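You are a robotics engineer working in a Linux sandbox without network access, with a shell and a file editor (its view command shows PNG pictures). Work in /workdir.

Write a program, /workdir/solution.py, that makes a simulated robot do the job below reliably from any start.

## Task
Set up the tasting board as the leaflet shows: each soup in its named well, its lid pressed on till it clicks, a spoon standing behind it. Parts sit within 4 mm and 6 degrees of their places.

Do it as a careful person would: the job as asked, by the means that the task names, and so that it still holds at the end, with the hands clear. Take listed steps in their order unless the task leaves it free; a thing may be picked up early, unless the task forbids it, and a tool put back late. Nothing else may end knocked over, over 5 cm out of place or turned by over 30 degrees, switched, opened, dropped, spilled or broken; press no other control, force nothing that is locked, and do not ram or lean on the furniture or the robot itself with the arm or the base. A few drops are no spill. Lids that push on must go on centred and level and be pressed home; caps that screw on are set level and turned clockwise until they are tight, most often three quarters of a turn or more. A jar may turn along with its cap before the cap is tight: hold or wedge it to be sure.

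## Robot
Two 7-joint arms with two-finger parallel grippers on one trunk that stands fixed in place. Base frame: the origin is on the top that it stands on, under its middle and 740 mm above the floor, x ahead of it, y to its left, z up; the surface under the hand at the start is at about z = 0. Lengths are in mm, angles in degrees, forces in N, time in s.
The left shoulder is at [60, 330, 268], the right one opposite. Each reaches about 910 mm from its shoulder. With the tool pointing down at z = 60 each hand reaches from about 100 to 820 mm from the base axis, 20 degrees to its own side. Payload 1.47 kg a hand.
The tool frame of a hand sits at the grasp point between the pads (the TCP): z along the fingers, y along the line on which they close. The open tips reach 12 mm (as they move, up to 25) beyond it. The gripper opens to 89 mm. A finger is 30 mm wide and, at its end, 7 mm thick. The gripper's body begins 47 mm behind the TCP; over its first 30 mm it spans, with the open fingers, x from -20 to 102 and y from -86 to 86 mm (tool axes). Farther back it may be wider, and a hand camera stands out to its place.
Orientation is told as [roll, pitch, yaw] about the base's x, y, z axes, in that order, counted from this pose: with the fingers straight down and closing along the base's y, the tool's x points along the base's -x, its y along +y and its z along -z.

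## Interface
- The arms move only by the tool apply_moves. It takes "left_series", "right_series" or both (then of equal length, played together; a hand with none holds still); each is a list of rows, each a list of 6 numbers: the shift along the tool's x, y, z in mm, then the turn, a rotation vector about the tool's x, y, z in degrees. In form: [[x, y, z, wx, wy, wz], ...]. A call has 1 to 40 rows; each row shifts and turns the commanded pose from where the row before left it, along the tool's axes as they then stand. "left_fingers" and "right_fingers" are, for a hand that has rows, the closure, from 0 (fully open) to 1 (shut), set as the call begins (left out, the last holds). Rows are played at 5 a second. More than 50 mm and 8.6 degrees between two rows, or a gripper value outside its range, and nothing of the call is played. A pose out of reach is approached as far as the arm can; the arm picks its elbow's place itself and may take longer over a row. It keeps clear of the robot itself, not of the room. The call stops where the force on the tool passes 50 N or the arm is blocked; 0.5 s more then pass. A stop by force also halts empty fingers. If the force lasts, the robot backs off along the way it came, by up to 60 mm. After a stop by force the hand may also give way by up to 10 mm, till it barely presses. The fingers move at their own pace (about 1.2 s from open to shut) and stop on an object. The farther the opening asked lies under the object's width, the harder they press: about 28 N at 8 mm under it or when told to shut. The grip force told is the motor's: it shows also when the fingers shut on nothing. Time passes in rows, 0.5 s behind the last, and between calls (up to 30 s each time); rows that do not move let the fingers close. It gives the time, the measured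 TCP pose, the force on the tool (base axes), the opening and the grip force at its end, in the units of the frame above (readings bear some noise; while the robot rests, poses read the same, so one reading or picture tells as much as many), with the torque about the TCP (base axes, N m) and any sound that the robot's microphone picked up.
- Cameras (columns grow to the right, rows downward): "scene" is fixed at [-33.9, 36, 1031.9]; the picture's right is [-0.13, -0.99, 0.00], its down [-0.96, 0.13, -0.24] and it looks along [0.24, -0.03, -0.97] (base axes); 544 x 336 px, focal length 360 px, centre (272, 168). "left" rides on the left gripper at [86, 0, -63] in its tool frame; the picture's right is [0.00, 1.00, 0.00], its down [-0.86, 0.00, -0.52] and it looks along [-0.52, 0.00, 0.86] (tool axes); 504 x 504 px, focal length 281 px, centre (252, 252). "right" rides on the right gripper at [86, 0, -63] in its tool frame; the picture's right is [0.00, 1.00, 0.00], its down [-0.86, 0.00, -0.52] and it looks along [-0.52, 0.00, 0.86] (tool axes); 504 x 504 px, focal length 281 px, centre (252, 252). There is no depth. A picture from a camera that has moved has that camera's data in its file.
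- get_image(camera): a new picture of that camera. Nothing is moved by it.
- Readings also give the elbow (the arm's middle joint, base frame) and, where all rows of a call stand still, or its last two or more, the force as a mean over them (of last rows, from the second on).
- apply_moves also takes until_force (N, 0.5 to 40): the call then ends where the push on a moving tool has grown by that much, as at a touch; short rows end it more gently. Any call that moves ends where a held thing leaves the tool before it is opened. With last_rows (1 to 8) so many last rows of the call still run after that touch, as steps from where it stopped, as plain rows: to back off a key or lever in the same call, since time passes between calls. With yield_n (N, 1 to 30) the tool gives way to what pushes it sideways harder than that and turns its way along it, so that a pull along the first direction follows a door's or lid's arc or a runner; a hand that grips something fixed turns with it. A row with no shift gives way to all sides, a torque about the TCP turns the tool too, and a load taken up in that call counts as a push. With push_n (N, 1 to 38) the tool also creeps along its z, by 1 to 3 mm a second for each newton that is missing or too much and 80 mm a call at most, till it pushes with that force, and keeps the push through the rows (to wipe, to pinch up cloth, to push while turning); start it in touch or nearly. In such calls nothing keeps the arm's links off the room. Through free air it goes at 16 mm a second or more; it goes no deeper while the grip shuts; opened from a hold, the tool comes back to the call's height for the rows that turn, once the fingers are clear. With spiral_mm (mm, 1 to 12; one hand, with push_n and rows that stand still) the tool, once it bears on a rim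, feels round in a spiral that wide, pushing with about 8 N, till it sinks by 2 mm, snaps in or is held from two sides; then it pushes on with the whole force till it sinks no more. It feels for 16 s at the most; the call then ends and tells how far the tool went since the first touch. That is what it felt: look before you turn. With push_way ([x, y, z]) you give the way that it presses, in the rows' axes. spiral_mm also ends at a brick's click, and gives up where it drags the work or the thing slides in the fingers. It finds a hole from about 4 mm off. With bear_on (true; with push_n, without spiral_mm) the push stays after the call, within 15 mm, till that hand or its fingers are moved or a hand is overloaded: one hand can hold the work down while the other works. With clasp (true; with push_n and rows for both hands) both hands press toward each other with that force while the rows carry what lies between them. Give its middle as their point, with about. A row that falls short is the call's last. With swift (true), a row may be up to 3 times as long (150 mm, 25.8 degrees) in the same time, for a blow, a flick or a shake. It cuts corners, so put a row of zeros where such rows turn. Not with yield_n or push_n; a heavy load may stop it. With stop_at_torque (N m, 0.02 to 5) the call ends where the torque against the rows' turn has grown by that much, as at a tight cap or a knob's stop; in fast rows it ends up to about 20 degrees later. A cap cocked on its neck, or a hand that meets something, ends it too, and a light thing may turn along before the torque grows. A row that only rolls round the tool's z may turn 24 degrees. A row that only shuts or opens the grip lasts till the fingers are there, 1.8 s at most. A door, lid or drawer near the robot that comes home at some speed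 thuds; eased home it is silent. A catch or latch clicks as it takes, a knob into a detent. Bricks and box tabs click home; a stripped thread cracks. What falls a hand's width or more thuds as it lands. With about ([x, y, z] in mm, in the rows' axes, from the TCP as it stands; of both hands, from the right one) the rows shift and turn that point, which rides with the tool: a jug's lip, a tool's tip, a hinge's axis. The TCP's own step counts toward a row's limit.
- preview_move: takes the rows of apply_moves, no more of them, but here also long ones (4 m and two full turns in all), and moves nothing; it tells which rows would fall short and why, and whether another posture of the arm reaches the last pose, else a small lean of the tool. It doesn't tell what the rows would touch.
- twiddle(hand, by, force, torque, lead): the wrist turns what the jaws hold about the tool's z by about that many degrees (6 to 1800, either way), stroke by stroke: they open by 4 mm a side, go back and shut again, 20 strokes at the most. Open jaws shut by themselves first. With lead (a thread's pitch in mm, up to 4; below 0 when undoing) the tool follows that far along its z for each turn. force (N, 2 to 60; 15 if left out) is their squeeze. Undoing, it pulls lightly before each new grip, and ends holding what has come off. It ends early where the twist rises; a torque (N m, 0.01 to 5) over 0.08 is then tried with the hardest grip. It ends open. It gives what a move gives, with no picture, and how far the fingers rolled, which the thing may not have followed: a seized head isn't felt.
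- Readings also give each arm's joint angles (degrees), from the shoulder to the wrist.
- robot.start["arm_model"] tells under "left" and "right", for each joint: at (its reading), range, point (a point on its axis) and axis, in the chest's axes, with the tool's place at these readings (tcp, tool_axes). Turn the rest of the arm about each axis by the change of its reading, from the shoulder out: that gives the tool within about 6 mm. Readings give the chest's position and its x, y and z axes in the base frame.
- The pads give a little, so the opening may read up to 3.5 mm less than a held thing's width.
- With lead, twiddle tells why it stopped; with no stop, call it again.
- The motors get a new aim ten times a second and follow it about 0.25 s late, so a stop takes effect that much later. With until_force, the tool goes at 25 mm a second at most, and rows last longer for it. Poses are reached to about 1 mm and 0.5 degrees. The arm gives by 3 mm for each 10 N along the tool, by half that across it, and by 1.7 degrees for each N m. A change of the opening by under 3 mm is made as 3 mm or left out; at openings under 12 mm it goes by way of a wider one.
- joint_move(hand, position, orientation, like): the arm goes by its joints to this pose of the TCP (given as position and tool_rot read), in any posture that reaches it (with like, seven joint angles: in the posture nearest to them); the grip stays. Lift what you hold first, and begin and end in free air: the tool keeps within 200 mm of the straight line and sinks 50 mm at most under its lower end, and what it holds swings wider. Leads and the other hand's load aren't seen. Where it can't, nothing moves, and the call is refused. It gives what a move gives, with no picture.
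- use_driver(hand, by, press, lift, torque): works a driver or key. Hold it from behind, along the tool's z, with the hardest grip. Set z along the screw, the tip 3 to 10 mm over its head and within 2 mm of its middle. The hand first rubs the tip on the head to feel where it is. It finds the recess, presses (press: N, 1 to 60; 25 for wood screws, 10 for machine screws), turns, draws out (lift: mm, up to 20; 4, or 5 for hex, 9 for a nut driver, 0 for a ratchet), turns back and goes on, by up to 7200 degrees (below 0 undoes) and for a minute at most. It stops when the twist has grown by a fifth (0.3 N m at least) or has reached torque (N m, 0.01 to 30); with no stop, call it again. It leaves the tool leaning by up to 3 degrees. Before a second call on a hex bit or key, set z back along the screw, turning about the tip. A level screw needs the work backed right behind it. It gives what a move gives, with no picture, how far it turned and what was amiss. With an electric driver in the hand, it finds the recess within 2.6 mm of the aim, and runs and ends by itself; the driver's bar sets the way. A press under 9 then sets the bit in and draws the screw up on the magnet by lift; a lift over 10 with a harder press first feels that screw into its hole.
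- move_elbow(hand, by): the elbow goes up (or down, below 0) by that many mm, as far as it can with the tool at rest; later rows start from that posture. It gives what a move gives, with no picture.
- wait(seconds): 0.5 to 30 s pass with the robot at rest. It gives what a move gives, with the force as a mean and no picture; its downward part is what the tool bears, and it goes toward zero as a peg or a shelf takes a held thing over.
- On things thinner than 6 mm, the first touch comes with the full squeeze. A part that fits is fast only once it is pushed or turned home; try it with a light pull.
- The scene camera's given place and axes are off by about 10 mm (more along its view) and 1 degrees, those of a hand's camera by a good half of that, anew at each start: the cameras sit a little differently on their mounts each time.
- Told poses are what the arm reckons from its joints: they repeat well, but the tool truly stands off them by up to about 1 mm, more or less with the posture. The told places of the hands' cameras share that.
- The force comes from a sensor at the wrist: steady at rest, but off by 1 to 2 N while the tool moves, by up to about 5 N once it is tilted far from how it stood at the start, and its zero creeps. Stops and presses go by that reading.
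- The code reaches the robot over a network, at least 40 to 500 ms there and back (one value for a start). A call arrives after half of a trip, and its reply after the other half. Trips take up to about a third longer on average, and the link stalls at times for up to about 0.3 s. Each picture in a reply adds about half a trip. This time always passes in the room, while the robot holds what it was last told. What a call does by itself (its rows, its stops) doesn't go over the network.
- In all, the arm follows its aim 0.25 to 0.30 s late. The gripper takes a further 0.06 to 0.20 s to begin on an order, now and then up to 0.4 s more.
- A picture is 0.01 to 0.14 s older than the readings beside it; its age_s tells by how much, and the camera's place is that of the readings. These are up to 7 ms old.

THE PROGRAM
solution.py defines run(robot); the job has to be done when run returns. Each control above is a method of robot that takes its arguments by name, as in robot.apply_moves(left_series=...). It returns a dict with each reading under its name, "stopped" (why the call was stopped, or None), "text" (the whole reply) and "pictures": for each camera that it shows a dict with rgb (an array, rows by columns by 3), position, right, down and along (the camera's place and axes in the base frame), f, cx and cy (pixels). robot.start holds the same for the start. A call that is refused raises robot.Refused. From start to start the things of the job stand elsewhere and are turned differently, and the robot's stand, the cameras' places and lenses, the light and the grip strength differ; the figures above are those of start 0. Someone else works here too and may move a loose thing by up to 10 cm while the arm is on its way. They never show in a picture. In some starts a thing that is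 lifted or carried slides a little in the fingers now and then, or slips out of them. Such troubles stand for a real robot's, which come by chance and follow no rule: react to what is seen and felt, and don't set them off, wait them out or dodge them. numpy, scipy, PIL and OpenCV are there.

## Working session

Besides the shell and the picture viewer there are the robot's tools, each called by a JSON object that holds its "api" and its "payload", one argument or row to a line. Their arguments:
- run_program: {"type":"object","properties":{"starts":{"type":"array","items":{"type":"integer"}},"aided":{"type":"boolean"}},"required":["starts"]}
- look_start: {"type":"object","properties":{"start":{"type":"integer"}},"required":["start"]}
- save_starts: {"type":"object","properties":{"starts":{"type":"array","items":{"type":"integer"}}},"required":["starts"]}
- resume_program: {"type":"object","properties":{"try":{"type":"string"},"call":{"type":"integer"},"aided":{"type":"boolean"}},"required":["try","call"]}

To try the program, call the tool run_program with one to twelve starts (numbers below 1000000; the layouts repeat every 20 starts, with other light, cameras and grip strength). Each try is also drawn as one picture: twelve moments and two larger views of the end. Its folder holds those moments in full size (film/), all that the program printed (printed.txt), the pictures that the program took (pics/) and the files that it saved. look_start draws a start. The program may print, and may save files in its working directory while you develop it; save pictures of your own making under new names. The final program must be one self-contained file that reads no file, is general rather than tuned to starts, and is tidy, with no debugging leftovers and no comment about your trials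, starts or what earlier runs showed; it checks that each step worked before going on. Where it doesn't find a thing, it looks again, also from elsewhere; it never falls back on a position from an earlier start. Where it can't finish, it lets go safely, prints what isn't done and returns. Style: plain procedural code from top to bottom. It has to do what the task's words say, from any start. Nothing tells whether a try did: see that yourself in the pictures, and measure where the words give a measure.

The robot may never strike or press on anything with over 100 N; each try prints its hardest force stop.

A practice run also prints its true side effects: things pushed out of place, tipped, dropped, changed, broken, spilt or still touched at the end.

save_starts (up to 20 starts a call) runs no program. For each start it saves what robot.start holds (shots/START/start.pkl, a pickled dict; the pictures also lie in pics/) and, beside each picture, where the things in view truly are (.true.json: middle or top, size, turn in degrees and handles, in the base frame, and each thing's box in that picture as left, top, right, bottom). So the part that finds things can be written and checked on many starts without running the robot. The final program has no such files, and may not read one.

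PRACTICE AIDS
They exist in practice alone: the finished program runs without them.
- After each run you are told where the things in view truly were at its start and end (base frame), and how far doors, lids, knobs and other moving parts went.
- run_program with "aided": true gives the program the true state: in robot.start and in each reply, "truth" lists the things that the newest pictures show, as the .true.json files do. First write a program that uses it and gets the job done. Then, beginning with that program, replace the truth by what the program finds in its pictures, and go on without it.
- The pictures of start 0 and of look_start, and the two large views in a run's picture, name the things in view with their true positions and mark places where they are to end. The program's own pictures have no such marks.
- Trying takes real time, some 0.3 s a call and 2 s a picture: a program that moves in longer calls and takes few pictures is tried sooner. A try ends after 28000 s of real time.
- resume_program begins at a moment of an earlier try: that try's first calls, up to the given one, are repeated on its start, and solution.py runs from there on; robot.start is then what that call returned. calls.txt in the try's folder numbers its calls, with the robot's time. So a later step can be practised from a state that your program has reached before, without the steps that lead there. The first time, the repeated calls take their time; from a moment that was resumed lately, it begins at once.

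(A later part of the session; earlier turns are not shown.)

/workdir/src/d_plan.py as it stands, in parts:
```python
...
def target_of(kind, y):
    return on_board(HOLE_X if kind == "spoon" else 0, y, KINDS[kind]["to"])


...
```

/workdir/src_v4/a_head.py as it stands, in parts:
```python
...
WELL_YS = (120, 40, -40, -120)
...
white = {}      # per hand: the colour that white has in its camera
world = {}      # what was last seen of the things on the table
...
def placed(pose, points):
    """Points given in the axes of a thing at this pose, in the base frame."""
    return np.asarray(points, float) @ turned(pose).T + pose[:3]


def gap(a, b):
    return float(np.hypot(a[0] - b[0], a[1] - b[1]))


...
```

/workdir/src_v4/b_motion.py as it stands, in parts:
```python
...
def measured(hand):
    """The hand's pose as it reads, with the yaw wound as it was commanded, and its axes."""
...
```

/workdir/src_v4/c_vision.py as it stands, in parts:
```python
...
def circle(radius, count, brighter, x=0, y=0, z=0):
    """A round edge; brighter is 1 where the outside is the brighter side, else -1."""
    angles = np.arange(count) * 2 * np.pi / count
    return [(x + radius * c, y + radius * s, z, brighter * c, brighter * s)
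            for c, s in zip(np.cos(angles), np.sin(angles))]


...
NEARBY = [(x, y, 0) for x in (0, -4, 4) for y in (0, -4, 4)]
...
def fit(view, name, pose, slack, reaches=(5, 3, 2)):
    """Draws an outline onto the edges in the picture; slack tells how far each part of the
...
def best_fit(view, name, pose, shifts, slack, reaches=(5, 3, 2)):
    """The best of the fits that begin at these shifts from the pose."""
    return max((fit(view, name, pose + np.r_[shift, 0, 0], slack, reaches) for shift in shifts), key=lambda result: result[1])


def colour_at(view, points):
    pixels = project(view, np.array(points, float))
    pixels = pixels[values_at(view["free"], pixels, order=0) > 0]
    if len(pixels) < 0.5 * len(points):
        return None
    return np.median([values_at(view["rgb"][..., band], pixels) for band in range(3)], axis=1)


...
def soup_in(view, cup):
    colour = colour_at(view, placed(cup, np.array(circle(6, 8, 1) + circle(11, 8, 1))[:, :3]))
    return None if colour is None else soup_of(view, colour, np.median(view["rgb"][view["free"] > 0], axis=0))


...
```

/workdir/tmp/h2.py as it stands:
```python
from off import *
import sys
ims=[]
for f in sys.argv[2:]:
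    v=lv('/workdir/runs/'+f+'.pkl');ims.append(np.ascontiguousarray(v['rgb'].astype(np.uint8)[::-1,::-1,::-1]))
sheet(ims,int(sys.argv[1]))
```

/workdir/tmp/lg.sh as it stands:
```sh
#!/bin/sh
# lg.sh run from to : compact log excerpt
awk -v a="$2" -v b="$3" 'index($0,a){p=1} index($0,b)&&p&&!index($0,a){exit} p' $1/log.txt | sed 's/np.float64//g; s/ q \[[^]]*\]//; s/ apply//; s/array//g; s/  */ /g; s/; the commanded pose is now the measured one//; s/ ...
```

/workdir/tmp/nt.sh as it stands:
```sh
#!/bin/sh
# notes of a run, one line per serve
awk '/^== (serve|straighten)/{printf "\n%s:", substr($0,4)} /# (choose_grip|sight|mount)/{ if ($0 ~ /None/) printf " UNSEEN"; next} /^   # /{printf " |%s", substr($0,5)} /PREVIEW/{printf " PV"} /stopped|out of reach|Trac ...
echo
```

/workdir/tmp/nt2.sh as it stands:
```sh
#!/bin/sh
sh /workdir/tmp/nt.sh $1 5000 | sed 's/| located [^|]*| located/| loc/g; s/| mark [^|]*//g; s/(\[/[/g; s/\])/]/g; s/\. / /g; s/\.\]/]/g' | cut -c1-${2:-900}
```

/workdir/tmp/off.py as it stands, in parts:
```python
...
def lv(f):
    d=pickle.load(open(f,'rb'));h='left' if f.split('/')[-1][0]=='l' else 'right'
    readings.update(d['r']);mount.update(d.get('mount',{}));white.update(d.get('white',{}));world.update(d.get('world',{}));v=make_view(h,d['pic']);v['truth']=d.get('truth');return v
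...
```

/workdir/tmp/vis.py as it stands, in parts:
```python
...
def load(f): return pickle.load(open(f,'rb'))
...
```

{"api": "run_program", "payload": {
  "starts": [14,16,18,19,0,10],
  "aided": true
}}

```text
start 14: the program ran to its end; ended at 654 s after 426 calls; force stops 0; side effects: none; picture: runs/037_start14/film.png
truly, at the start (base frame, mm): split pea soup sample middle [565.0, 458.0, 23.0], turned -140.0 degrees; corn soup sample middle [394.0, 347.0, 23.0], turned 12.0 degrees; black bean soup sample middle [262.0, 375.0, 23.0], turned 169.0 degrees; tasting spoon middle [511.0, -173.0, 52.0], turned -99.0 degrees; tasting spoon middle [503.0, -216.0, 52.0], turned -99.0 degrees; tasting spoon middle [496.0, -260.0, 52.0], turned -99.0 degrees; tasting spoon middle [489.0, -303.0, 52.0], turned -99.0 degrees; dome lid middle [277.0, -111.0, 9.0], turned 59.0 degrees; dome lid middle [224.0, -232.0, 9.0], turned 102.0 degrees; dome lid middle [309.0, -19.0, 9.0], turned 91.0 degrees; dome lid middle [333.0, -218.0, 9.0], turned 118.0 degrees; tasting board middle [419.0, 92.0, 12.0], turned -90.0 degrees; leaflet middle [666.0, 64.0, 133.0], turned -94.0 degrees; napkin carton middle [733.0, 392.0, 58.0], turned -92.0 degrees; spoon block middle [500.0, -238.0, 11.0], turned -99.0 degrees; napkin carton middle [727.0, 452.0, 58.0], turned -88.0 degrees
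truly, at the end (base frame, mm): tomato soup sample middle [419.0, 213.0, 32.0], turned -144.0 degrees; split pea soup sample middle [565.0, 458.0, 23.0], turned -140.0 degrees; black bean soup sample middle [419.0, -27.0, 32.0], turned 139.0 degrees; tasting spoon middle [489.0, -303.0, 52.0], turned -99.0 degrees; dome lid middle [419.0, 213.0, 57.0], turned 59.0 degrees; dome lid middle [224.0, -232.0, 9.0], turned 102.0 degrees; dome lid middle [419.0, -27.0, 57.0], turned 16.0 degrees; dome lid middle [418.0, 53.0, 57.0], turned 120.0 degrees; spoon block middle [500.0, -238.0, 11.0], turned -99.0 degrees
Not done: the cup for the split pea well: the cup would not go into its place
Not done: the lid for the split pea well: its cup is missing
Not done: the spoon for the split pea well: its cup is missing
elbow 494 done 9 {('cup', 40): 'the cup would not go into its place'}

start 16: the program ran to its end; ended at 496 s after 326 calls; force stops 0; side effects: none; picture: runs/037_start16/film.png
truly, at the start (base frame, mm): tomato soup sample middle [191.0, 223.0, 23.0], turned 45.0 degrees; split pea soup sample middle [245.0, 361.0, 23.0], turned -16.0 degrees; corn soup sample middle [575.0, 494.0, 23.0], turned 43.0 degrees; black bean soup sample middle [398.0, 367.0, 23.0], turned -4.0 degrees; tasting spoon middle [524.0, -158.0, 52.0], turned -79.0 degrees; tasting spoon middle [532.0, -202.0, 52.0], turned -79.0 degrees; tasting spoon middle [540.0, -245.0, 52.0], turned -79.0 degrees; tasting spoon middle [549.0, -288.0, 52.0], turned -79.0 degrees; dome lid middle [194.0, -68.0, 9.0], turned -159.0 degrees; dome lid middle [214.0, -224.0, 9.0], turned 83.0 degrees; dome lid middle [412.0, -128.0, 9.0], turned 91.0 degrees; dome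 lid middle [347.0, -286.0, 9.0], turned 123.0 degrees; spoon block middle [536.0, -223.0, 11.0], turned -79.0 degrees; tasting board middle [419.0, 92.0, 12.0], turned -90.0 degrees; leaflet middle [623.0, 119.0, 133.0], turned -88.0 degrees; spoon carton middle [733.0, -208.0, 58.0], turned -88.0 degrees
truly, at the end (base frame, mm): tomato soup sample middle [418.0, 213.0, 32.0], turned 76.0 degrees; split pea soup sample middle [419.0, 133.0, 32.0], turned -16.0 degrees; corn soup sample middle [419.0, 53.0, 32.0], turned 41.0 degrees; black bean soup sample middle [419.0, -27.0, 32.0], turned -4.0 degrees; tasting spoon middle [468.0, 213.0, 55.0], turned -90.0 degrees; tasting spoon middle [469.0, 134.0, 55.0], turned -89.0 degrees; tasting spoon middle [468.0, 53.0, 55.0], turned -90.0 degrees; tasting spoon middle [468.0, -27.0, 55.0], turned -90.0 degrees; dome lid middle [418.0, 213.0, 57.0], turned -157.0 degrees; dome lid middle [419.0, -27.0, 57.0], turned 113.0 degrees; dome lid middle [419.0, 53.0, 57.0], turned 89.0 degrees; dome lid middle [419.0, 133.0, 57.0], turned 123.0 degrees; spoon block middle [536.0, -223.0, 11.0], turned -79.0 degrees
elbow 341 done 12 {}

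start 18: the program ran to its end; ended at 602 s after 370 calls; force stops 0; side effects: none; picture: runs/037_start18/film.png
truly, at the start (base frame, mm): tomato soup sample middle [277.0, 63.0, 23.0], turned -151.0 degrees; split pea soup sample middle [281.0, 186.0, 23.0], turned 1.0 degrees; corn soup sample middle [532.0, 373.0, 23.0], turned -59.0 degrees; tasting spoon middle [554.0, -245.0, 52.0], turned -72.0 degrees; tasting spoon middle [568.0, -287.0, 52.0], turned -72.0 degrees; tasting spoon middle [582.0, -329.0, 52.0], turned -72.0 degrees; tasting spoon middle [595.0, -371.0, 52.0], turned -72.0 degrees; dome lid middle [181.0, -186.0, 9.0], turned 119.0 degrees; dome lid middle [312.0, -358.0, 9.0], turned 55.0 degrees; dome lid middle [295.0, -227.0, 9.0], turned 83.0 degrees; dome lid middle [406.0, -342.0, 9.0], turned -15.0 degrees; tasting board middle [419.0, -8.0, 12.0], turned -90.0 degrees; leaflet middle [676.0, 32.0, 133.0], turned -92.0 degrees; napkin carton middle [733.0, 292.0, 58.0], turned -92.0 degrees; spoon block middle [575.0, -308.0, 11.0], turned -72.0 degrees; napkin carton middle [727.0, 352.0, 58.0], turned -88.0 degrees
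truly, at the end (base frame, mm): tomato soup sample middle [418.0, 113.0, 32.0], turned -148.0 degrees; split pea soup sample middle [419.0, 33.0, 32.0], turned 3.0 degrees; corn soup sample middle [418.0, -47.0, 32.0], turned -58.0 degrees; black bean soup sample middle [418.0, -127.0, 32.0], turned -150.0 degrees; tasting spoon middle [468.0, 112.0, 55.0], turned -90.0 degrees; tasting spoon middle [468.0, 32.0, 55.0], turned -91.0 degrees; tasting spoon middle [468.0, -48.0, 55.0], turned -90.0 degrees; tasting spoon middle [466.0, -128.0, 55.0], turned -91.0 degrees; dome lid middle [418.0, -127.0, 57.0], turned 119.0 degrees; dome lid middle [418.0, -47.0, 57.0], turned 50.0 degrees; dome lid middle [418.0, 113.0, 57.0], turned 84.0 degrees; dome lid middle [419.0, 33.0, 57.0], turned 1.0 degrees; spoon block middle [575.0, -308.0, 11.0], turned -72.0 degrees
elbow 433 done 12 {}

start 19: the program ran to its end; ended at 665 s after 403 calls; force stops 0; side effects: none; picture: runs/037_start19/film.png
truly, at the start (base frame, mm): tomato soup sample middle [297.0, 265.0, 23.0], turned -120.0 degrees; split pea soup sample middle [369.0, 487.0, 23.0], turned -134.0 degrees; corn soup sample middle [256.0, 440.0, 23.0], turned 120.0 degrees; tasting spoon middle [557.0, -208.0, 52.0], turned -118.0 degrees; tasting spoon middle [536.0, -246.0, 52.0], turned -118.0 degrees; tasting spoon middle [515.0, -285.0, 52.0], turned -118.0 degrees; tasting spoon middle [495.0, -324.0, 52.0], turned -118.0 degrees; dome lid middle [249.0, -92.0, 9.0], turned 124.0 degrees; dome lid middle [249.0, -214.0, 9.0], turned 70.0 degrees; dome lid middle [403.0, -208.0, 9.0], turned 100.0 degrees; dome lid middle [251.0, -323.0, 9.0], turned 98.0 degrees; leaflet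 middle [595.0, 67.0, 133.0], turned -89.0 degrees; tasting board middle [369.0, 42.0, 12.0], turned -90.0 degrees; spoon block middle [526.0, -266.0, 11.0], turned -118.0 degrees; napkin carton middle [683.0, 342.0, 58.0], turned -92.0 degrees; napkin carton middle [677.0, 402.0, 58.0], turned -88.0 degrees
truly, at the end (base frame, mm): tomato soup sample middle [369.0, 163.0, 32.0], turned -75.0 degrees; split pea soup sample middle [369.0, 83.0, 32.0], turned -148.0 degrees; corn soup sample middle [369.0, 3.0, 32.0], turned 90.0 degrees; black bean soup sample middle [369.0, -77.0, 32.0], turned 159.0 degrees; tasting spoon middle [419.0, -77.0, 55.0], turned -90.0 degrees; tasting spoon middle [418.0, 2.0, 55.0], turned -90.0 degrees; tasting spoon middle [419.0, 162.0, 55.0], turned -90.0 degrees; tasting spoon middle [418.0, 82.0, 55.0], turned -89.0 degrees; dome lid middle [369.0, 83.0, 57.0], turned 49.0 degrees; dome lid middle [369.0, 3.0, 57.0], turned 100.0 degrees; dome lid middle [369.0, 163.0, 57.0], turned 114.0 degrees; dome lid middle [369.0, -77.0, 57.0], turned 128.0 degrees; spoon block middle [526.0, -266.0, 11.0], turned -118.0 degrees; napkin carton middle [677.0, 462.0, 58.0], turned -92.0 degrees; spoon carton middle [677.0, -378.0, 58.0], turned -89.0 degrees; napkin carton middle [677.0, 402.0, 58.0], turned -88.0 degrees
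elbow 469 done 12 {}

start 0: the program ran to its end; ended at 1785 s after 902 calls; force stops 0; side effects: none; picture: runs/037_start0/film.png
truly, at the start (base frame, mm): tomato soup sample middle [446.0, 288.0, 23.0], turned 51.0 degrees; split pea soup sample middle [230.0, 331.0, 23.0], turned 7.0 degrees; corn soup sample middle [131.0, 73.0, 23.0], turned -131.0 degrees; black bean soup sample middle [147.0, 239.0, 23.0], turned 91.0 degrees; tasting spoon middle [403.0, -268.0, 52.0], turned -96.0 degrees; tasting spoon middle [398.0, -312.0, 52.0], turned -96.0 degrees; tasting spoon middle [394.0, -356.0, 52.0], turned -96.0 degrees; tasting spoon middle [389.0, -399.0, 52.0], turned -96.0 degrees; dome lid middle [164.0, -241.0, 9.0], turned 83.0 degrees; dome lid middle [213.0, -355.0, 9.0], turned 88.0 degrees; dome lid middle [263.0, -228.0, 9.0], turned 61.0 degrees; dome lid middle [299.0, -376.0, 9.0], turned 91.0 degrees; leaflet middle [553.0, 10.0, 133.0], turned -96.0 degrees; spoon block middle [396.0, -334.0, 11.0], turned -96.0 degrees; tasting board middle [319.0, -8.0, 12.0], turned -90.0 degrees; spoon carton middle [633.0, -308.0, 58.0], turned -88.0 degrees
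truly, at the end (base frame, mm): tomato soup sample middle [319.0, 113.0, 32.0], turned -54.0 degrees; split pea soup sample middle [319.0, 33.0, 32.0], turned -37.0 degrees; corn soup sample middle [319.0, -47.0, 32.0], turned -176.0 degrees; black bean soup sample middle [201.0, -447.0, 23.0], turned -28.0 degrees; tasting spoon middle [403.0, -268.0, 52.0], turned -96.0 degrees; tasting spoon middle [398.0, -312.0, 52.0], turned -96.0 degrees; tasting spoon middle [394.0, -356.0, 52.0], turned -96.0 degrees; tasting spoon middle [389.0, -399.0, 52.0], turned -96.0 degrees; dome lid middle [210.0, -424.0, 30.0], turned -23.0 degrees; dome lid middle [319.0, -47.0, 57.0], turned 132.0 degrees; dome lid middle [319.0, 113.0, 57.0], turned 135.0 degrees; dome lid middle [319.0, 33.0, 57.0], turned 150.0 degrees; tasting board middle [320.0, -7.0, 12.0], turned -90.0 degrees; spoon block middle [396.0, -334.0, 11.0], turned -96.0 degrees; leaflet middle [595.0, 7.0, 133.0], turned -88.0 degrees; spoon carton middle [633.0, -308.0, 58.0], turned -88.0 degrees
hand))
                 ~~~~^^^^^^^^^^^^^
  File "solution.py", line 380, in look
    return make_view(hand, robot.get_image(camera=hand)["pictures"][hand])
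                           ~~~~~~~~~~~~~~~^^^^^^^^^^^^^
  File "solution.py", line 1468, in call
    if DEV['n'] > 900: raise SystemError('too many calls')
                       ^^^^^^^^^^^^^^^^^^^^^^^^^^^^^^^^^^^
SystemError: too many calls

elbow 460 done 7 {('lid', -120): 'the lid would not go into its place'}

start 10: the program ran to its end; ended at 530 s after 341 calls; force stops 0; side effects: none; picture: runs/037_start10/film.png
truly, at the start (base frame, mm): tomato soup sample middle [162.0, 59.0, 23.0], turned -99.0 degrees; split pea soup sample middle [366.0, 377.0, 23.0], turned 85.0 degrees; corn soup sample middle [130.0, 207.0, 23.0], turned -89.0 degrees; black bean soup sample middle [223.0, 299.0, 23.0], turned -40.0 degrees; tasting spoon middle [492.0, -234.0, 52.0], turned -80.0 degrees; tasting spoon middle [499.0, -277.0, 52.0], turned -80.0 degrees; tasting spoon middle [506.0, -321.0, 52.0], turned -80.0 degrees; tasting spoon middle [514.0, -364.0, 52.0], turned -80.0 degrees; dome lid middle [238.0, -239.0, 9.0], turned 112.0 degrees; dome lid middle [169.0, -329.0, 9.0], turned 103.0 degrees; dome lid middle [392.0, -260.0, 9.0], turned 77.0 degrees; dome lid middle [303.0, -373.0, 9.0], turned 58.0 degrees; leaflet middle [600.0, 21.0, 133.0], turned -88.0 degrees; tasting board middle [369.0, -8.0, 12.0], turned -90.0 degrees; napkin carton middle [683.0, 292.0, 58.0], turned -92.0 degrees; spoon block middle [503.0, -299.0, 11.0], turned -80.0 degrees
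truly, at the end (base frame, mm): tomato soup sample middle [368.0, 113.0, 32.0], turned -100.0 degrees; split pea soup sample middle [368.0, 33.0, 32.0], turned 26.0 degrees; corn soup sample middle [369.0, -47.0, 32.0], turned -87.0 degrees; black bean soup sample middle [368.0, -127.0, 32.0], turned -38.0 degrees; tasting spoon middle [418.0, 33.0, 55.0], turned -90.0 degrees; tasting spoon middle [418.0, -48.0, 55.0], turned -90.0 degrees; tasting spoon middle [419.0, -127.0, 55.0], turned -90.0 degrees; tasting spoon middle [420.0, 114.0, 55.0], turned -90.0 degrees; dome lid middle [369.0, -47.0, 57.0], turned 140.0 degrees; dome lid middle [368.0, -127.0, 57.0], turned 163.0 degrees; dome lid middle [368.0, 33.0, 57.0], turned 79.0 degrees; dome lid middle [368.0, 113.0, 57.0], turned 58.0 degrees; spoon block middle [503.0, -299.0, 11.0], turned -80.0 degrees; napkin carton middle [677.0, 412.0, 58.0], turned -92.0 degrees; spoon carton middle [677.0, -428.0, 58.0], turned -89.0 degrees; napkin carton middle [677.0, 352.0, 58.0], turned -88.0 degrees
elbow 380 done 12 {}
```

```bash
cd /workdir && sh tmp/lg.sh runs/037_start14 "== serve cup 40" "== serve cup -40" 260 | head -50; echo ......; sh tmp/nt2.sh runs/037_start0 500 | sed -n '1,60p' | cut -c1-420
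```

```text
== serve cup 40
== fetch cup 40
 # choose_grip cup -> ('left', ([567. , 457.5, 44.2, 0. , 0. ]), ([567. , 457.5, 45.2, 0. , 120. ]), ([419. , 132.4, 54.2, 0. , 120. ])) cpu 0.12
48 l {'left': 0.21} [568.9, 458.1, 100.2] [-0.1, 0.0, 119.7] F [-0.3, -0.1, 0.2] w 69.7 t 77.2 
49 l PIC split d[-3.9, -0.1, -77.2] z[0.0, 45.0] yaw-140.0 tilt0
 # sight cup 40 -> [565.5 458.1 44.9 0. 0. ] cpu 0.22
50 l [566.5, 458.8, 81.1] [-0.1, 0.0, 119.7] F [-0.1, -0.6, -0.2] w 69.7 t 79.2 
51 l PIC split d[-1.5, -0.8, -58.1] z[0.0, 45.0] yaw-140.0 tilt0
 # sight cup 40 -> None cpu 0.21
== survey left
52 l {'left': 0.0} [340.3, 149.5, 300.1] [-0.2, 0.1, 150.0] F [-0.4, -0.3, 0.1] w 88.8 t 84.3 
53 l PIC 
54 l {'left': 0.0} [381.3, 289.9, 299.5] [-0.1, -0.1, 90.0] F [-0.2, 0.0, 0.0] w 88.8 t 87.3 
55 l PIC 
== fetch cup 40
 # choose_grip cup -> ('left', ([567. , 456.5, 44.2, 0. , 0. ]), ([567. , 456.5, 45.2, 0. , 120. ]), ([419. , 132.4, 54.2, 0. , 120. ])) cpu 0.13
57 l {'left': 0.21} [568.9, 457.3, 100.7] [-0.1, 0.0, 119.9] F [-0.5, -0.1, 0.2] w 69.7 t 91.5 
58 l PIC split d[-3.9, 0.7, -77.7] z[0.0, 45.0] yaw-140.0 tilt0
 # sight cup 40 -> [565.7 458.3 44.8 0. 0. ] cpu 0.21
59 l [566.9, 458.9, 80.5] [0.0, 0.0, 119.9] F [-0.5, -0.7, 0.1] w 69.7 t 93.5 
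60 l PIC split d[-1.9, -0.9, -57.5] z[0.0, 45.0] yaw-140.0 tilt0
 # sight cup 40 -> None cpu 0.21
== survey left
61 l {'left': 0.0} [340.9, 149.4, 299.6] [-0.1, 0.2, 149.7] F [-0.3, 0.0, 0.1] w 88.8 t 98.6 
62 l PIC 
63 l {'left': 0.0} [381.0, 289.9, 299.6] [-0.1, 0.3, 89.9] F [-0.2, -0.6, -0.1] w 88.8 t 101.7 
64 l PIC 
== fetch cup 40
 # choose_grip cup -> ('left', ([566. , 457.5, 44.2, 0. , 0. ]), ([566. , 457.5, 45.2, 0. , 120. ]), ([419. , 132.4, 54.2, 0. , 120. ])) cpu 0.13
66 l {'left': 0.21} [567.9, 458.0, 100.1] [0.0, 0.0, 119.8] F [0.3, -0.2, 0.1] w 69.7 t 105.8 
67 l PIC split d[-2.9, 0.0, -77.1] z[0.0, 45.0] yaw-140.0 tilt0
 # sight cup 40 -> [565.4 457.9 44.4 0. 0. ] cpu 0.21
68 l [566.6, 458.9, 80.3] [0.0, 0.0, 119.8] F [-0.5, -0.6, 0.0] w 69.7 t 107.7 
69 l PIC split d[-1.6, -0.9, -57.3] z[0.0, 45.0] yaw-140.0 tilt0
 # sight cup 40 -> None cpu 0.22
== survey left
70 l {'left': 0.0} [340.1, 149.4, 299.8] [-0.1, -0.2, 149.8] F [0.0, -0.6, 0.1] w 88.8 t 112.7 
71 l PIC 
72 l {'left': 0.0} [380.9, 290.1, 300.1] [0.0, 0.1, 89.6] F [-0.2, -0.6, -0.1] w 88.8 t 115.8 
73 l PIC 
== fetch cup 40
 # choose_grip cup -> ('left', ([567. , 456.5, 44.2, 0. , 0. ]), ([567. , 456.5, 45.2, 0. , 120. ]), ([419. , 132.4, 54.2, 0. , 120. ])) cpu 0.13
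75 l {'left': 0.21} [568.9, 456.8, 99.5] [-0.1, -0.1, 119.7] F [-0.1, -0.3, 0.1] w 69.7 t 120.0 
76 l PIC split d[-3.9, 1.2, -76.5] z[0.0, 45.0] yaw-140.0 tilt0
 # sight cup 40 -> [565.8 457.8 45.2 0. 0. ] cpu 0.21
77 l [567.5, 458.7, 80.7] [-0.2, -0.1, 119.7] F [0.0, -0.6, 0.0] w 69.7 t 121.9 
78 l PIC split d[-2.5, -0.7, -57.7] z[0.0, 45.0] yaw-140.0 tilt0
 # sight cup 40 -> None cpu 0.21
== survey left
79 l {'left': 0.0} [339.8, 149.8, 300.5] [-0.2, 0.1, 149.8] F [-0.1, -0.1, -0.3] w 88.8 t 126.8 
......

serve cup 120: | held cup [-0.7 0.1 0.5] -0.21 0.95 | seat [0.4 0 -0.5 -0.1 0.2] | cup [0.1 0.6 1.1] 0.86
serve cup 40: | held cup [-0 0.1 0.4] -0.19 0.8 | seat [0.7 -0 -0.2 -0 0.1] | cup [0.8 -0.3 0.9] 0.73
serve cup -40: | held cup [0 0.1 0.5] -0.26 0.93 | seat [0.2 0.1 0.4 -0.1 0.1] | cup [0.1 -0.1 1.5] 0.75
serve cup -120: UNSEEN UNSEEN | held cup [0.7 0 0.2] -0.07 0.71 | seat [0.3 -0.3 -0.1 0.1 -0 ] | cup [-0.2 -0.1 0.9] 0.59
serve lid 120: | held lid [-1.1 0 2.6] -0.13 0.71 | seat [0 0.3 -0.9 0.1 -0.1] | lid [-0 0 0.5] 0.92 | touch [0.5 0 24.6 0.1 -0.1] SNAP (left)
serve lid 40: | held lid [0.4 -0.9 1.1] -1.62 0.63 | seat [0.2 0.1 -1.3 -0.1 0 ] | lid [-0.3 0.1 -0.9] 0.92 | touch [-0.1 -0.6 24.3 -0.1 0.1] SNAP
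serve lid -40: | held lid [-0 0 1.9] -0.24 0.77 | seat [0.7 0.5 2 -0.1 0.2] | lid [0.3 -1 -0.8] 0.67 | touch [1.1 0.7 24.6 0 0.2] SNAP
serve lid -120: | held lid [-0.7 0.5 3.7] 0.84 0.71 | seat [0.2 0.8 -2.1 0.2 0.1] | lid [-0.2 -1.7 -1.7] 0.83 | touch [0.6 0.2 24.9 -0.2 0.1] (left) | loc [319.8 -127.7 55.3 1.3 152.6] 0.82 | TRUE [([-0.8, 0.7, 1.7], 0)] | held lid [-0.2 0.1 2.7] 0.04 0.88 | BOARD [1.7 -1.1 0 0 -0.3] 0.94 20 20 | held lid [-0.2 0.3 -0.2] 0.06 0.86 | BOARD [1.6 -1 0 0 -0.2] 0.92 20 20 | held lid [-0.5 -0 0.2] 0.21 0.86 | BOARD [1.6 -1
serve lid -120: | loc [270.9 -106.3 48.7 97.4 -0.7] 0.38 | loc [448.9 -152.8 25.4 97.6 -6.8] 0.47 | loc [473.9 57.8 27.3 59 -179.4] 0.47 | loc [276.9 -111.6 45 116.6 -0.4] 0.4 | loc [394.1 -395.2 14.3 20.4 12.6] 0.42 | loc [387.4 -392.7 16.3 157.8 -169.4] 0.41 | loc [480.9 184.9 26.7 79 -14 ] 0.45 | loc [269 52.6 49 94.9 0.5] 0.37 | loc [369.2 369.8 24.2 154.2 137.9] 0.53 | TRUE [([4.8, -3.8, 23.8], 0)] | fallen grip
```

```bash
cd /workdir && sh tmp/lg.sh runs/037_start0 "== serve lid -120" "== lift_fallen" 200 | head -75; cd tmp; python3 h2.py 2 037_start14/l049 037_start14/l051; cp a.png b.png
```

```text
== serve lid -120
== fetch lid -120
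188 r [317.9, -48.7, 260.3] [0.2, 0.1, -104.8] F [-0.4, 0.3, 0.2] w 43.5 t 317.3 
189 r joint [349.2, -413.2, 330.1] [0.2, 0.0, -90.0] F [-0.2, -0.1, 0.1] w 43.5 t 319.5 
 # choose_grip lid -> ('right', ([ 163.3, -240.7, 7.4, 0. , 0. ]), ([ 166.3, -237.6, 35.6, -18. , -135. ]), ([ 318.9, -122.9, 84.8, -18. , -105. ])) cpu 0.3
191 r {'right': 0.41} [166.0, -237.9, 90.3] [0.1, -18.3, -135.2] F [-0.3, -0.3, -0.3] w 51.7 t 323.9 
192 r PIC lid d[-2.0, -3.1, -81.3] z[0.0, 18.0] yaw83.0 tilt0
 # sight lid -120 -> [ 163.6 -241.9 7.4 0. 0. ] cpu 0.17
193 r [166.7, -238.8, 70.7] [0.0, -18.1, -135.1] F [-0.6, -0.2, -0.2] w 51.7 t 326.2 
194 r PIC lid d[-2.7, -2.2, -61.7] z[0.0, 18.0] yaw83.0 tilt0
 # sight lid -120 -> [ 163.5 -241.9 7.4 0. 0. ] cpu 0.19
195 r {'until_force': 4} [166.9, -239.1, 44.9] [0.0, -18.1, -135.1] F [-0.3, -0.1, 0.0] w 51.7 t 328.7 
196 r {'until_force': 4} [166.2, -238.5, 35.1] [0.1, -18.1, -135.1] F [-0.3, -0.5, 0.1] w 51.7 t 330.1 
197 r {'right': 0.68} [166.8, -238.4, 36.7] [0.0, -18.0, -135.1] F [-0.3, 0.0, 3.7] w 36.4 t 332.3 
== deliver right lid -120
199 r [166.4, -239.0, 66.8] [0.0, -18.0, -135.1] F [-0.5, -0.4, -0.2] w 36.4 t 334.5 
200 r [319.1, -122.6, 121.5] [-0.2, -17.8, -104.8] F [0.1, -0.1, -0.3] w 36.4 t 338.2 
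201 r PIC black d[-1.1, -4.4, -89.5] z[9.0, 54.0] yaw93.0 tilt0 | lid d[-1.1, -4.4, -27.5] z[85.0, 103.0] yaw113.0 tilt0
 # held lid [-0.7 0.5 3.7] 0.84 0.71
 # mark [ 0.2 -0.4 0.6 0. 0. ] 0.8
202 r [319.3, -121.9, 110.0] [-0.2, -17.9, -104.9] F [-0.3, -0.2, 0.0] w 36.4 t 339.9 
203 r {'until_force': 3} [319.1, -121.7, 91.4] [-0.2, -17.8, -104.9] F [-0.3, 0.1, 0.2] w 36.4 t 341.5 
204 r {'until_force': 3} [319.2, -120.7, 86.1] [-0.1, -17.8, -104.9] F [0.2, -0.5, -0.1] w 36.4 t 342.9 ['heard: snap', 'TOUCH']
 # seat [ 0.2 0.8 -2.1 0.2 0.1]
== press_lid right
205 r {'right': 0.5} [319.2, -120.7, 86.1] [-0.1, -17.9, -104.9] F [-0.7, -0.5, 0.2] w 44.0 t 344.3 
206 r [319.0, -120.8, 117.9] [-0.1, -17.8, -104.9] F [-0.3, -0.2, 0.0] w 44.0 t 345.4 
207 r PIC black d[-1.0, -7.2, -85.9] z[9.0, 54.0] yaw97.0 tilt0 | lid d[-1.0, -7.2, -60.9] z[48.0, 66.0] yaw114.0 tilt0
 # lid [-0.2 -1.7 -1.7 0. 0. ] 0.83
208 r [318.5, -129.0, 116.3] [0.3, -0.1, -104.9] F [-0.2, -0.1, -0.1] w 44.0 t 347.6 
209 r PIC black d[-0.5, 1.0, -84.3] z[9.0, 54.0] yaw97.0 tilt0 | lid d[-0.5, 1.0, -59.3] z[48.0, 66.0] yaw114.0 tilt0
210 r [317.7, -129.1, 98.2] [0.2, -0.2, -104.9] F [-0.4, -0.2, 0.2] w 44.0 t 349.7 
211 r {'until_force': 4} [318.2, -129.3, 84.1] [0.2, -0.2, -104.9] F [-0.3, -0.2, 0.0] w 44.0 t 351.0 
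212 r {'until_force': 4} [318.4, -129.0, 80.4] [0.2, -0.2, -104.9] F [-0.7, -0.4, 1.5] w 44.0 t 352.3 ['TOUCH']
 # touch [ 0.6 0.2 24.9 -0.2 0.1]
213 r {'push_n': 12} [318.9, -128.5, 79.4] [0.0, 0.0, -105.0] F [-1.4, -1.2, 8.3] w 44.9 t 354.8 
214 r {'push_n': 20} [320.0, -127.9, 78.8] [0.0, 0.1, -105.0] F [-5.4, -6.3, 25.4] w 45.6 t 357.2 
215 r {'push_n': 27} [319.8, -128.2, 77.5] [-0.3, 0.0, -105.0] F [-4.5, -2.3, 20.1] w 50.8 t 360.0 
216 r {'push_n': 33} [321.3, -128.0, 78.6] [-0.6, 0.0, -105.0] F [-9.1, -10.4, 43.1] w 45.6 t 362.5 
217 r {'push_n': 38} [321.2, -127.5, 79.4] [-0.3, 0.0, -105.1] F [-9.3, -10.1, 42.0] w 42.0 t 365.3 
218 r [318.3, -129.6, 90.3] [0.0, 0.0, -104.9] F [-0.2, -0.3, 0.2] w 42.3 t 366.7 ['stopped in row 4 (right hand): the held thing left the tool']
219 r [317.6, -129.1, 110.6] [0.0, 0.0, -105.0] F [-0.4, -0.3, 0.3] w 42.3 t 367.8 
220 r {'right': 0.41} [317.7, -129.1, 110.6] [0.0, 0.0, -105.0] F [-0.3, -0.2, 0.3] w 52.4 t 369.1 
221 r [317.4, -129.6, 179.5] [0.0, 0.0, -105.0] F [-0.2, -0.3, 0.3] w 52.4 t 370.9 
== hunt lid -120
222 r {'right': 0.0} [317.6, -129.4, 179.7] [0.2, -0.1, -17.1] F [-0.4, -0.4, 0.1] w 88.4 t 374.4 
223 r PIC black d[1.4, 2.4, -147.7] z[9.0, 54.0] yaw97.0 tilt0 | lid d[1.4, 2.4, -122.7] z[48.0, 66.0] yaw114.0 tilt0
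224 r {'right': 0.0} [317.6, -129.4, 180.6] [0.0, -0.1, -102.1] F [-0.5, -0.6, 0.1] w 88.4 t 378.3 
225 r PIC black d[1.4, 2.4, -148.6] z[9.0, 54.0] yaw97.0 tilt0 | lid d[1.4, 2.4, -123.6] z[48.0, 66.0] yaw114.0 tilt0
226 r {'right': 0.0} [318.0, -129.0, 180.3] [0.0, -0.1, 172.8] F [-0.2, -0.1, 0.1] w 88.4 t 382.2 
227 r PIC black d[1.0, 2.0, -148.3] z[9.0, 54.0] yaw97.0 tilt0 | lid d[1.0, 2.0, -123.3] z[48.0, 66.0] yaw114.0 tilt0
228 r {'right': 0.0} [317.4, -129.4, 179.8] [0.0, -0.2, 93.0] F [-0.3, -0.2, 0.4] w 88.4 t 385.9 
229 r PIC black d[1.6, 2.4, -147.8] z[9.0, 54.0] yaw97.0 tilt0 | lid d[1.6, 2.4, -122.8] z[48.0, 66.0] yaw114.0 tilt0
 # located [ 319.7 -127.8 55.2 1.9 124.8] 0.94
230 r {'right': 0.0} [319.8, -128.2, 134.9] [0.1, -0.1, 93.1] F [-0.8, 0.0, 0.5] w 88.4 t 390.8 
231 r PIC black d[-0.8, 1.2, -102.9] z[9.0, 54.0] yaw97.0 tilt0 | lid d[-0.8, 1.2, -77.9] z[48.0, 66.0] yaw114.0 tilt0
232 r {'right': 0.0} [319.5, -127.6, 134.7] [0.0, -0.1, 172.8] F [-0.2, -0.3, 0.5] w 88.4 t 394.5 
233 r PIC black d[-0.5, 0.6, -102.7] z[9.0, 54.0] yaw97.0 tilt0 | lid d[-0.5, 0.6, -77.7] z[48.0, 66.0] yaw114.0 tilt0
234 r {'right': 0.0} [319.4, -127.9, 134.7] [0.1, 0.0, -102.0] F [-0.5, -0.2, 0.3] w 88.4 t 398.4 
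235 r PIC black d[-0.4, 0.9, -102.7] z[9.0, 54.0] yaw97.0 tilt0 | lid d[-0.4, 0.9, -77.7] z[48.0, 66.0] yaw114.0 tilt0
236 r {'right': 0.0} [319.7, -127.6, 134.8] [0.1, 0.0, -17.1] F [0.0, -0.4, 0.2] w 88.4 t 402.3 
237 r PIC black d[-0.7, 0.6, -102.8] z[9.0, 54.0] yaw97.0 tilt0 | lid d[-0.7, 0.6, -77.8] z[48.0, 66.0] yaw114.0 tilt0
 # located [ 319.8 -127.7 55.3 1.3 152.6] 0.82
 # TRUE [(([-0.8, 0.7, 1.7]), 0)]
== fetch lid -120
 # choose_grip lid -> ('right', ([ 319.8, -127.7, 55.3, 0. , 0. ]), ([ 319.8, -127.7, 80.3, 0. , -105. ]), ([ 317.7, -127. , 81.6, 0. , -105. ])) cpu 0.19
239 r {'right': 0.41} [319.3, -128.4, 135.4] [0.0, -0.1, -105.0] F [-0.4, -0.2, 0.1] w 52.4 t 408.3 
240 r PIC black d[-0.3, 1.4, -103.4] z[9.0, 54.0] yaw97.0 tilt0 | lid d[-0.3, 1.4, -78.4] z[48.0, 66.0] yaw114.0 tilt0
 # sight lid -120 -> [ 319.3 -128.2 55.4 0. 0. ] cpu 0.19
241 r [319.3, -128.7, 115.3] [0.0, -0.1, -105.0] F [-0.2, -0.1, 0.0] w 52.4 t 410.4 
242 r PIC black d[-0.3, 1.7, -83.3] z[9.0, 54.0] yaw97.0 tilt0 | lid d[-0.3, 1.7, -58.3] z[48.0, 66.0] yaw114.0 tilt0
 # sight lid -120 -> [ 319.3 -128.2 55.2 0. 0. ] cpu 0.18
243 r {'until_force': 4} [319.0, -128.2, 89.9] [0.0, -0.1, -105.0] F [-0.2, -0.1, 0.0] w 52.4 t 412.8 
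244 r {'until_force': 4} [320.2, -128.1, 80.0] [0.0, -0.1, -105.0] F [-0.5, -0.1, 0.1] w 52.4 t 414.2 
245 r {'right': 0.68} [319.7, -127.6, 81.3] [-0.1, -0.1, -104.9] F [-3.0, 0.0, 3.1] w 37.2 t 415.7 
```

View /workdir/tmp/b.png

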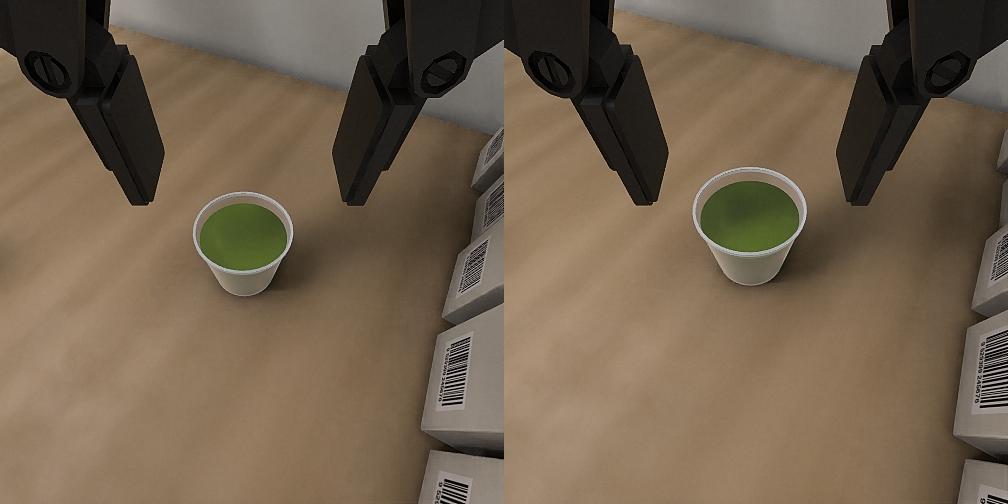

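```bash
cd /workdir/tmp && cat > s2.py <<'E'
from off import *
import sys
rows=[]
for run in sorted(glob.glob('/workdir/runs/03[0-9]_*')+glob.glob('/workdir/runs/0[4-9]*')):
    if run.endswith('030_start7'): continue
    for f in sorted(glob.glob(run+'/*.pkl')):
        d=pickle.load(open(f,'rb'))
        if not d['tag'] or not (d['tag'][:2]==('fetch','cup') or d['tag'][0]=='leave_cup'): continue
        v=lv(f);p=measured(v['hand'])[0]
        T=[t for t in v['truth'] if 'soup' in t['name'] and gap(t['centre'],p)<15 and t['tilt']<5]
        if not T: continue
        t=T[0];spot=np.r_[t['centre'][:2],t['foot_top_z'][1]-0.8,0,0]
        pose,share=best_fit(v,'cup',spot,NEARBY,(3,3,1.5,0,0))
        colour=colour_at(v,placed(pose,np.array(circle(6,8,1)+circle(11,8,1))[:,:3]));back=np.median(v['rgb'][v['free']>0],axis=0)
        light,around=(np.array([colour,back])/white[v['hand']])**2.2;tint=light-light.min()
        hue=cv2.cvtColor(np.float32([[tint**(1/2.2)]]),cv2.COLOR_RGB2HSV)[0,0,0]
        rows.append((t['name'].split()[0],f[14:-4],d['tag'][0],share,tint.max()/around.max(),tint.max()/light.max(),hue,light.max()/around.max(),soup_in(v,pose)))
pickle.dump(rows,open('s2.pkl','wb'))
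for s in ('tomato','split','corn','black'):
    R=[r for r in rows if r[0]==s];A=np.array([r[3:8] for r in R])
    print(s,len(R),'min',A.min(0),'p10',np.percentile(A,10,axis=0),'max',A.max(0))
for r in rows:
    if r[3]<0.66 or not r[8].startswith(r[0]): print(r[:3],np.array(r[3:8]),r[8])
E
python3 s2.py; cd ..; for f in runs/0[1-3]*/log.txt; do awk -v f=$f '/== press_lid/{p=1;s=0;n=0;next} p&&/push_n/{n++} p&&/snap|click/{s=1} p&&/^==/{if(!s&&n) print f,NR,n; p=0}' $f; done | head -20; grep -h "heard" runs/03*/log.txt | grep -o "heard[^']*" | sort | uniq -c
```

```text
tomato 70 min [0.66 0.46 0.8  9.28 0.51] p10 [ 0.7   0.58  0.84 13.32  0.67] max [ 0.98  2.49  0.94 16.43  2.85]
split 119 min [ 0.64  0.18  0.21 73.48  0.24] p10 [ 0.75  0.19  0.74 74.02  0.26] max [ 0.97  1.14  0.88 90.63  2.57]
corn 66 min [ 0.67  0.57  0.79 48.43  0.69] p10 [ 0.76  0.96  0.81 49.37  1.15] max [ 1.    3.35  0.87 51.39  3.9 ]
black 61 min [0.58 0.02 0.17 2.13 0.09] p10 [ 0.67  0.04  0.27 10.65  0.13] max [  0.98   0.1    0.53 356.78   0.3 ]
('split', '030_start2/l097', 'leave_cup') [ 0.64  1.09  0.86 74.27  1.27] split pea
('black', '033_start0/l176', 'fetch') [  0.66   0.05   0.34 340.61   0.14] black bean
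('black', '036_start13/l129', 'leave_cup') [ 0.64  0.07  0.39 14.85  0.18] black bean
('tomato', '036_start7/l044', 'leave_cup') [ 0.66  1.79  0.92 15.82  1.95] tomato
('split', '036_start8/l078', 'fetch') [ 0.83  0.25  0.75 76.72  0.33] black bean
('black', '036_start8/l117', 'fetch') [  0.66   0.05   0.33 348.33   0.16] black bean
('black', '036_start8/l132', 'leave_cup') [  0.64   0.08   0.39 346.83   0.2 ] black bean
('black', '037_start0/l106', 'leave_cup') [  0.58   0.08   0.41 346.83   0.2 ] black bean
('black', '037_start10/l109', 'leave_cup') [ 0.66  0.1   0.48 18.22  0.2 ] black bean
('split', '037_start14/l051', 'fetch') [ 0.81  0.21  0.74 74.66  0.28] black bean
('split', '037_start14/l060', 'fetch') [ 0.83  0.19  0.73 75.31  0.26] black bean
('split', '037_start14/l069', 'fetch') [ 0.81  0.19  0.74 74.84  0.26] black bean
('split', '037_start14/l078', 'fetch') [ 0.83  0.19  0.73 74.7   0.26] black bean
('split', '037_start14/l087', 'fetch') [ 0.84  0.18  0.74 74.22  0.24] black bean
('split', '037_start14/l096', 'fetch') [ 0.83  0.2   0.74 74.22  0.26] black bean
('split', '037_start14/l105', 'fetch') [ 0.81  0.19  0.73 75.24  0.27] black bean
('split', '037_start14/l114', 'fetch') [ 0.83  0.19  0.74 75.05  0.26] black bean
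('split', '037_start14/l123', 'fetch') [ 0.84  0.21  0.74 74.64  0.28] black bean
('split', '037_start14/l132', 'fetch') [ 0.84  0.21  0.75 74.75  0.28] black bean
('split', '037_start14/l179', 'fetch') [ 0.84  0.19  0.74 74.45  0.25] black bean
('split', '037_start14/l188', 'fetch') [ 0.86  0.18  0.74 75.32  0.25] black bean
('split', '037_start14/l197', 'fetch') [ 0.83  0.18  0.73 74.36  0.25] black bean
('split', '037_start14/l206', 'fetch') [ 0.81  0.18  0.73 75.1   0.25] black bean
('split', '037_start14/l215', 'fetch') [ 0.83  0.19  0.73 75.11  0.26] black bean
('split', '037_start14/l224', 'fetch') [ 0.84  0.19  0.74 74.51  0.26] black bean
('split', '037_start14/l233', 'fetch') [ 0.81  0.19  0.74 74.39  0.26] black bean
('split', '037_start14/l242', 'fetch') [ 0.81  0.2   0.74 74.9   0.27] black bean
('split', '037_start14/l251', 'fetch') [ 0.81  0.21  0.75 74.65  0.28] black bean
('split', '037_start14/l260', 'fetch') [ 0.83  0.21  0.75 74.69  0.28] black bean
runs/037_start0/log.txt 306 5
     71 heard: snap
     10 heard: thud
```

```bash
cd /workdir/tmp && cat > s3.py <<'E'
from off import *
import sys
rows=[];neg=[];bars=[]
def feat(v,colour,back):
    light,around=(np.array([colour,back])/white[v['hand']])**2.2;tint=light-light.min()
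    return tint.max()/around.max(),tint.max()/light.max(),cv2.cvtColor(np.float32([[tint**(1/2.2)]]),cv2.COLOR_RGB2HSV)[0,0,0]
for run in sorted(glob.glob('/workdir/runs/03[0-9]_*')+glob.glob('/workdir/runs/016_*')+glob.glob('/workdir/runs/0[4-9]*')):
    if run.endswith('030_start7'): continue
    for f in sorted(glob.glob(run+'/*.pkl')):
        d=pickle.load(open(f,'rb'))
        if not d.get('tag') or not d['truth']: continue
        tag=d['tag']
        if tag[0]=='meet_board' and 'board' in d['world'] and d['r'][tag[1]+'_position'][2]<200:
            v=lv(f);paper=colour_at(v,placed(world['board'],[(x,y,.4) for x in(-56.7,-31.3) for y in range(-150,151,10)]))
            if paper is None: continue
            white[v['hand']]=paper
            for y,s in zip(WELL_YS,('tomato','split','corn','black')):
                c=colour_at(v,placed(world['board'],[(-36.5,y+a,.4) for a in range(-30,31,5)]))
                if c is not None: bars.append((s,f[14:-4],*feat(v,c,.7*paper)))
        if tag[0]=='survey' or tag[:2]==('fetch','cup') or tag[0]=='leave_cup':
            v=lv(f);p=measured(v['hand'])[0];back=np.median(v['rgb'][v['free']>0],axis=0)
            for t in v['truth']:
                if 'soup' in t['name'] and t['tilt']<5:
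                    spot=np.r_[t['centre'][:2],t['foot_top_z'][1]-0.8,0,0]
                    if gap(spot,p)>380: continue
                    pose,share=fit(v,'cup',spot,(3,3,1.5,0,0))
                    c=colour_at(v,placed(pose,np.array(circle(6,8,1)+circle(11,8,1))[:,:3]))
                    if c is not None and share>.5: rows.append((t['name'].split()[0],f[14:-4],*feat(v,c,back)))
            if tag[0]=='leave_cup' and tag[2]!=-120:
                neg.append(best_fit(v,'cup',target_of('cup',tag[2]-80),NEARBY,(3,3,3,0,0))[1])
            if tag[0]=='fetch': neg.append(best_fit(v,'cup',np.r_[p[0]+15,p[1],44.2,0,0],NEARBY[:1],(3,3,1.5,0,0))[1])
pickle.dump((rows,bars,neg),open('s3.pkl','wb'))
for name,RR in (('cups',rows),('bars',bars)):
  for s in ('tomato','split','corn','black'):
    A=np.array([r[2:] for r in RR if r[0]==s]);A[:,2]=(A[:,2]+90)%360-90
    print(name,s,len(A),'min',A.min(0),'p2',np.percentile(A,2,axis=0),'p98',np.percentile(A,98,axis=0),'max',A.max(0))
  print([(r[1],np.array(r[2:])) for r in RR if r[0]=='black' and 33<r[4]<200][:8])
print(np.percentile(neg,[50,90,99,100]))
E
timeout 570 python3 s3.py
```

```text
cups tomato 249 min [  0.46   0.43 -24.19] p2 [ 0.51  0.48 -8.6 ] p98 [ 2.09  0.94 33.71] max [ 2.49  0.94 38.5 ]
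cups split 274 min [ 0.05  0.04 45.76] p2 [ 0.19  0.36 71.8 ] p98 [ 1.1   0.87 81.65] max [  1.63   0.89 253.45]
cups corn 231 min [ 0.12  0.22 44.95] p2 [ 0.74  0.6  48.54] p98 [ 3.    0.87 51.9 ] max [ 3.35  0.88 60.99]
cups black 227 min [  0.02   0.05 -71.62] p2 [  0.04   0.12 -51.45] p98 [ 0.29  0.54 41.21] max [ 0.54  0.55 45.05]
[('016_start10/l035', array([ 0.16,  0.31, 40.63], dtype=float32)), ('030_start4/l156', array([ 0.47,  0.37, 41.83], dtype=float32)), ('030_start5/l064', array([ 0.24,  0.33, 40.33], dtype=float32)), ('036_start2/l147', array([ 0.54,  0.3 , 42.3 ], dtype=float32)), ('037_start10/l073', array([ 0.42,  0.36, 44.05], dtype=float32)), ('037_start10/l076', array([ 0.11,  0.37, 36.24], dtype=float32)), ('037_start10/l078', array([ 0.37,  0.36, 45.05], dtype=float32)), ('037_start16/l081', array([ 0.32,  0.31, 42.95], dtype=float32))]
bars tomato 107 min [  0.75   0.35 -37.78] p2 [  0.81   0.45 -18.  ] p98 [ 18.63   0.95 203.54] max [ 19.43   0.96 207.18]
bars split 138 min [ 0.5   0.45 72.69] p2 [ 0.5   0.49 73.05] p98 [ 17.12   0.9  202.42] max [ 26.05   0.9  204.99]
bars corn 138 min [ 1.36  0.27 50.36] p2 [ 1.46  0.33 50.56] p98 [ 18.36   0.85 202.56] max [ 27.     0.86 204.9 ]
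bars black 112 min [  0.06   0.19 -84.63] p2 [  0.06   0.27 -39.77] p98 [ 13.98   0.56 202.47] max [ 17.2    0.6  262.24]
[('016_start10/r008', array([ 14.4 ,   0.6 , 199.09], dtype=float32)), ('016_start13/r009', array([ 10.36,   0.53, 196.78], dtype=float32)), ('016_start6/l020', array([ 17.2 ,   0.6 , 196.89], dtype=float32)), ('030_start4/r008', array([  5.71,   0.48, 194.94], dtype=float32)), ('037_start10/r008', array([  8.97,   0.57, 197.85], dtype=float32)), ('037_start14/r009', array([  0.97,   0.38, 199.33], dtype=float32)), ('037_start18/r009', array([ 15.19,   0.55, 194.04], dtype=float32))]
[0.11 0.17 0.23 0.24]
```

```bash
cd /workdir/tmp && python3 - <<'E'
import pickle,numpy as np
np.set_printoptions(precision=2,suppress=True)
rows,bars,neg=pickle.load(open('s3.pkl','rb'))
H={'tomato':15,'corn':51,'split':75}
def hue(h): return min(H,key=lambda s:abs((h-H[s]+180)%360-180))
rules={'old':lambda r,s,h:'black' if r<.25 else hue(h),'sat':lambda r,s,h:'black' if r<.25 and s<.65 else hue(h),'per':lambda r,s,h:'black' if r<{'tomato':.24,'corn':.3,'split':.08}[hue(h)] else hue(h),
'both':lambda r,s,h:'black' if r<{'tomato':.25,'corn':.3,'split':.1}[hue(h)] and s<.65 else hue(h)}
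for k,f in rules.items():
    bad=[(r[0],r[1],np.array(r[2:])) for r in rows if f(*r[2:])!=r[0]];print(k,len(bad))
    if k=='both':
        for b in bad: print('  ',b)
B=[b for b in bars if b[0]=='black' and b[2]<1];print(np.sort([b[3] for b in B])[-8:],np.sort([b[2] for b in B])[-12:])
E
```

```text
old 41
sat 20
per 19
both 19
   ('tomato', '016_start0/l102', array([ 0.7 ,  0.48, 33.39], dtype=float32))
   ('split', '016_start0/l102', array([ 0.21,  0.35, 52.31], dtype=float32))
   ('tomato', '016_start10/l084', array([ 0.86,  0.55, 33.7 ], dtype=float32))
   ('tomato', '016_start10/l104', array([ 0.81,  0.56, 34.09], dtype=float32))
   ('tomato', '016_start17/l099', array([ 0.6 ,  0.44, 36.24], dtype=float32))
   ('split', '016_start17/l099', array([ 0.26,  0.41, 53.51], dtype=float32))
   ('black', '030_start4/l156', array([ 0.47,  0.37, 41.83], dtype=float32))
   ('split', '036_start12/l038', array([ 0.45,  0.33, 45.76], dtype=float32))
   ('corn', '036_start12/l038', array([ 0.12,  0.22, 60.99], dtype=float32))
   ('split', '036_start12/l040', array([  0.05,   0.04, 253.45], dtype=float32))
   ('black', '036_start12/l095', array([0.25, 0.34, 5.84], dtype=float32))
   ('tomato', '036_start2/l147', array([ 0.81,  0.47, 38.5 ], dtype=float32))
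   ('black', '036_start2/l147', array([ 0.54,  0.3 , 42.3 ], dtype=float32))
   ('tomato', '036_start8/l132', array([ 0.56,  0.45, 35.56], dtype=float32))
   ('split', '036_start8/l132', array([ 0.35,  0.51, 55.78], dtype=float32))
   ('black', '037_start10/l073', array([ 0.42,  0.36, 44.05], dtype=float32))
   ('black', '037_start10/l078', array([ 0.37,  0.36, 45.05], dtype=float32))
   ('tomato', '037_start10/l091', array([ 0.96,  0.58, 33.79], dtype=float32))
   ('black', '037_start16/l081', array([ 0.32,  0.31, 42.95], dtype=float32))
[0.5  0.5  0.51 0.51 0.51 0.52 0.52 0.55] [0.16 0.16 0.17 0.17 0.18 0.18 0.2  0.21 0.22 0.24 0.54 0.97]
```

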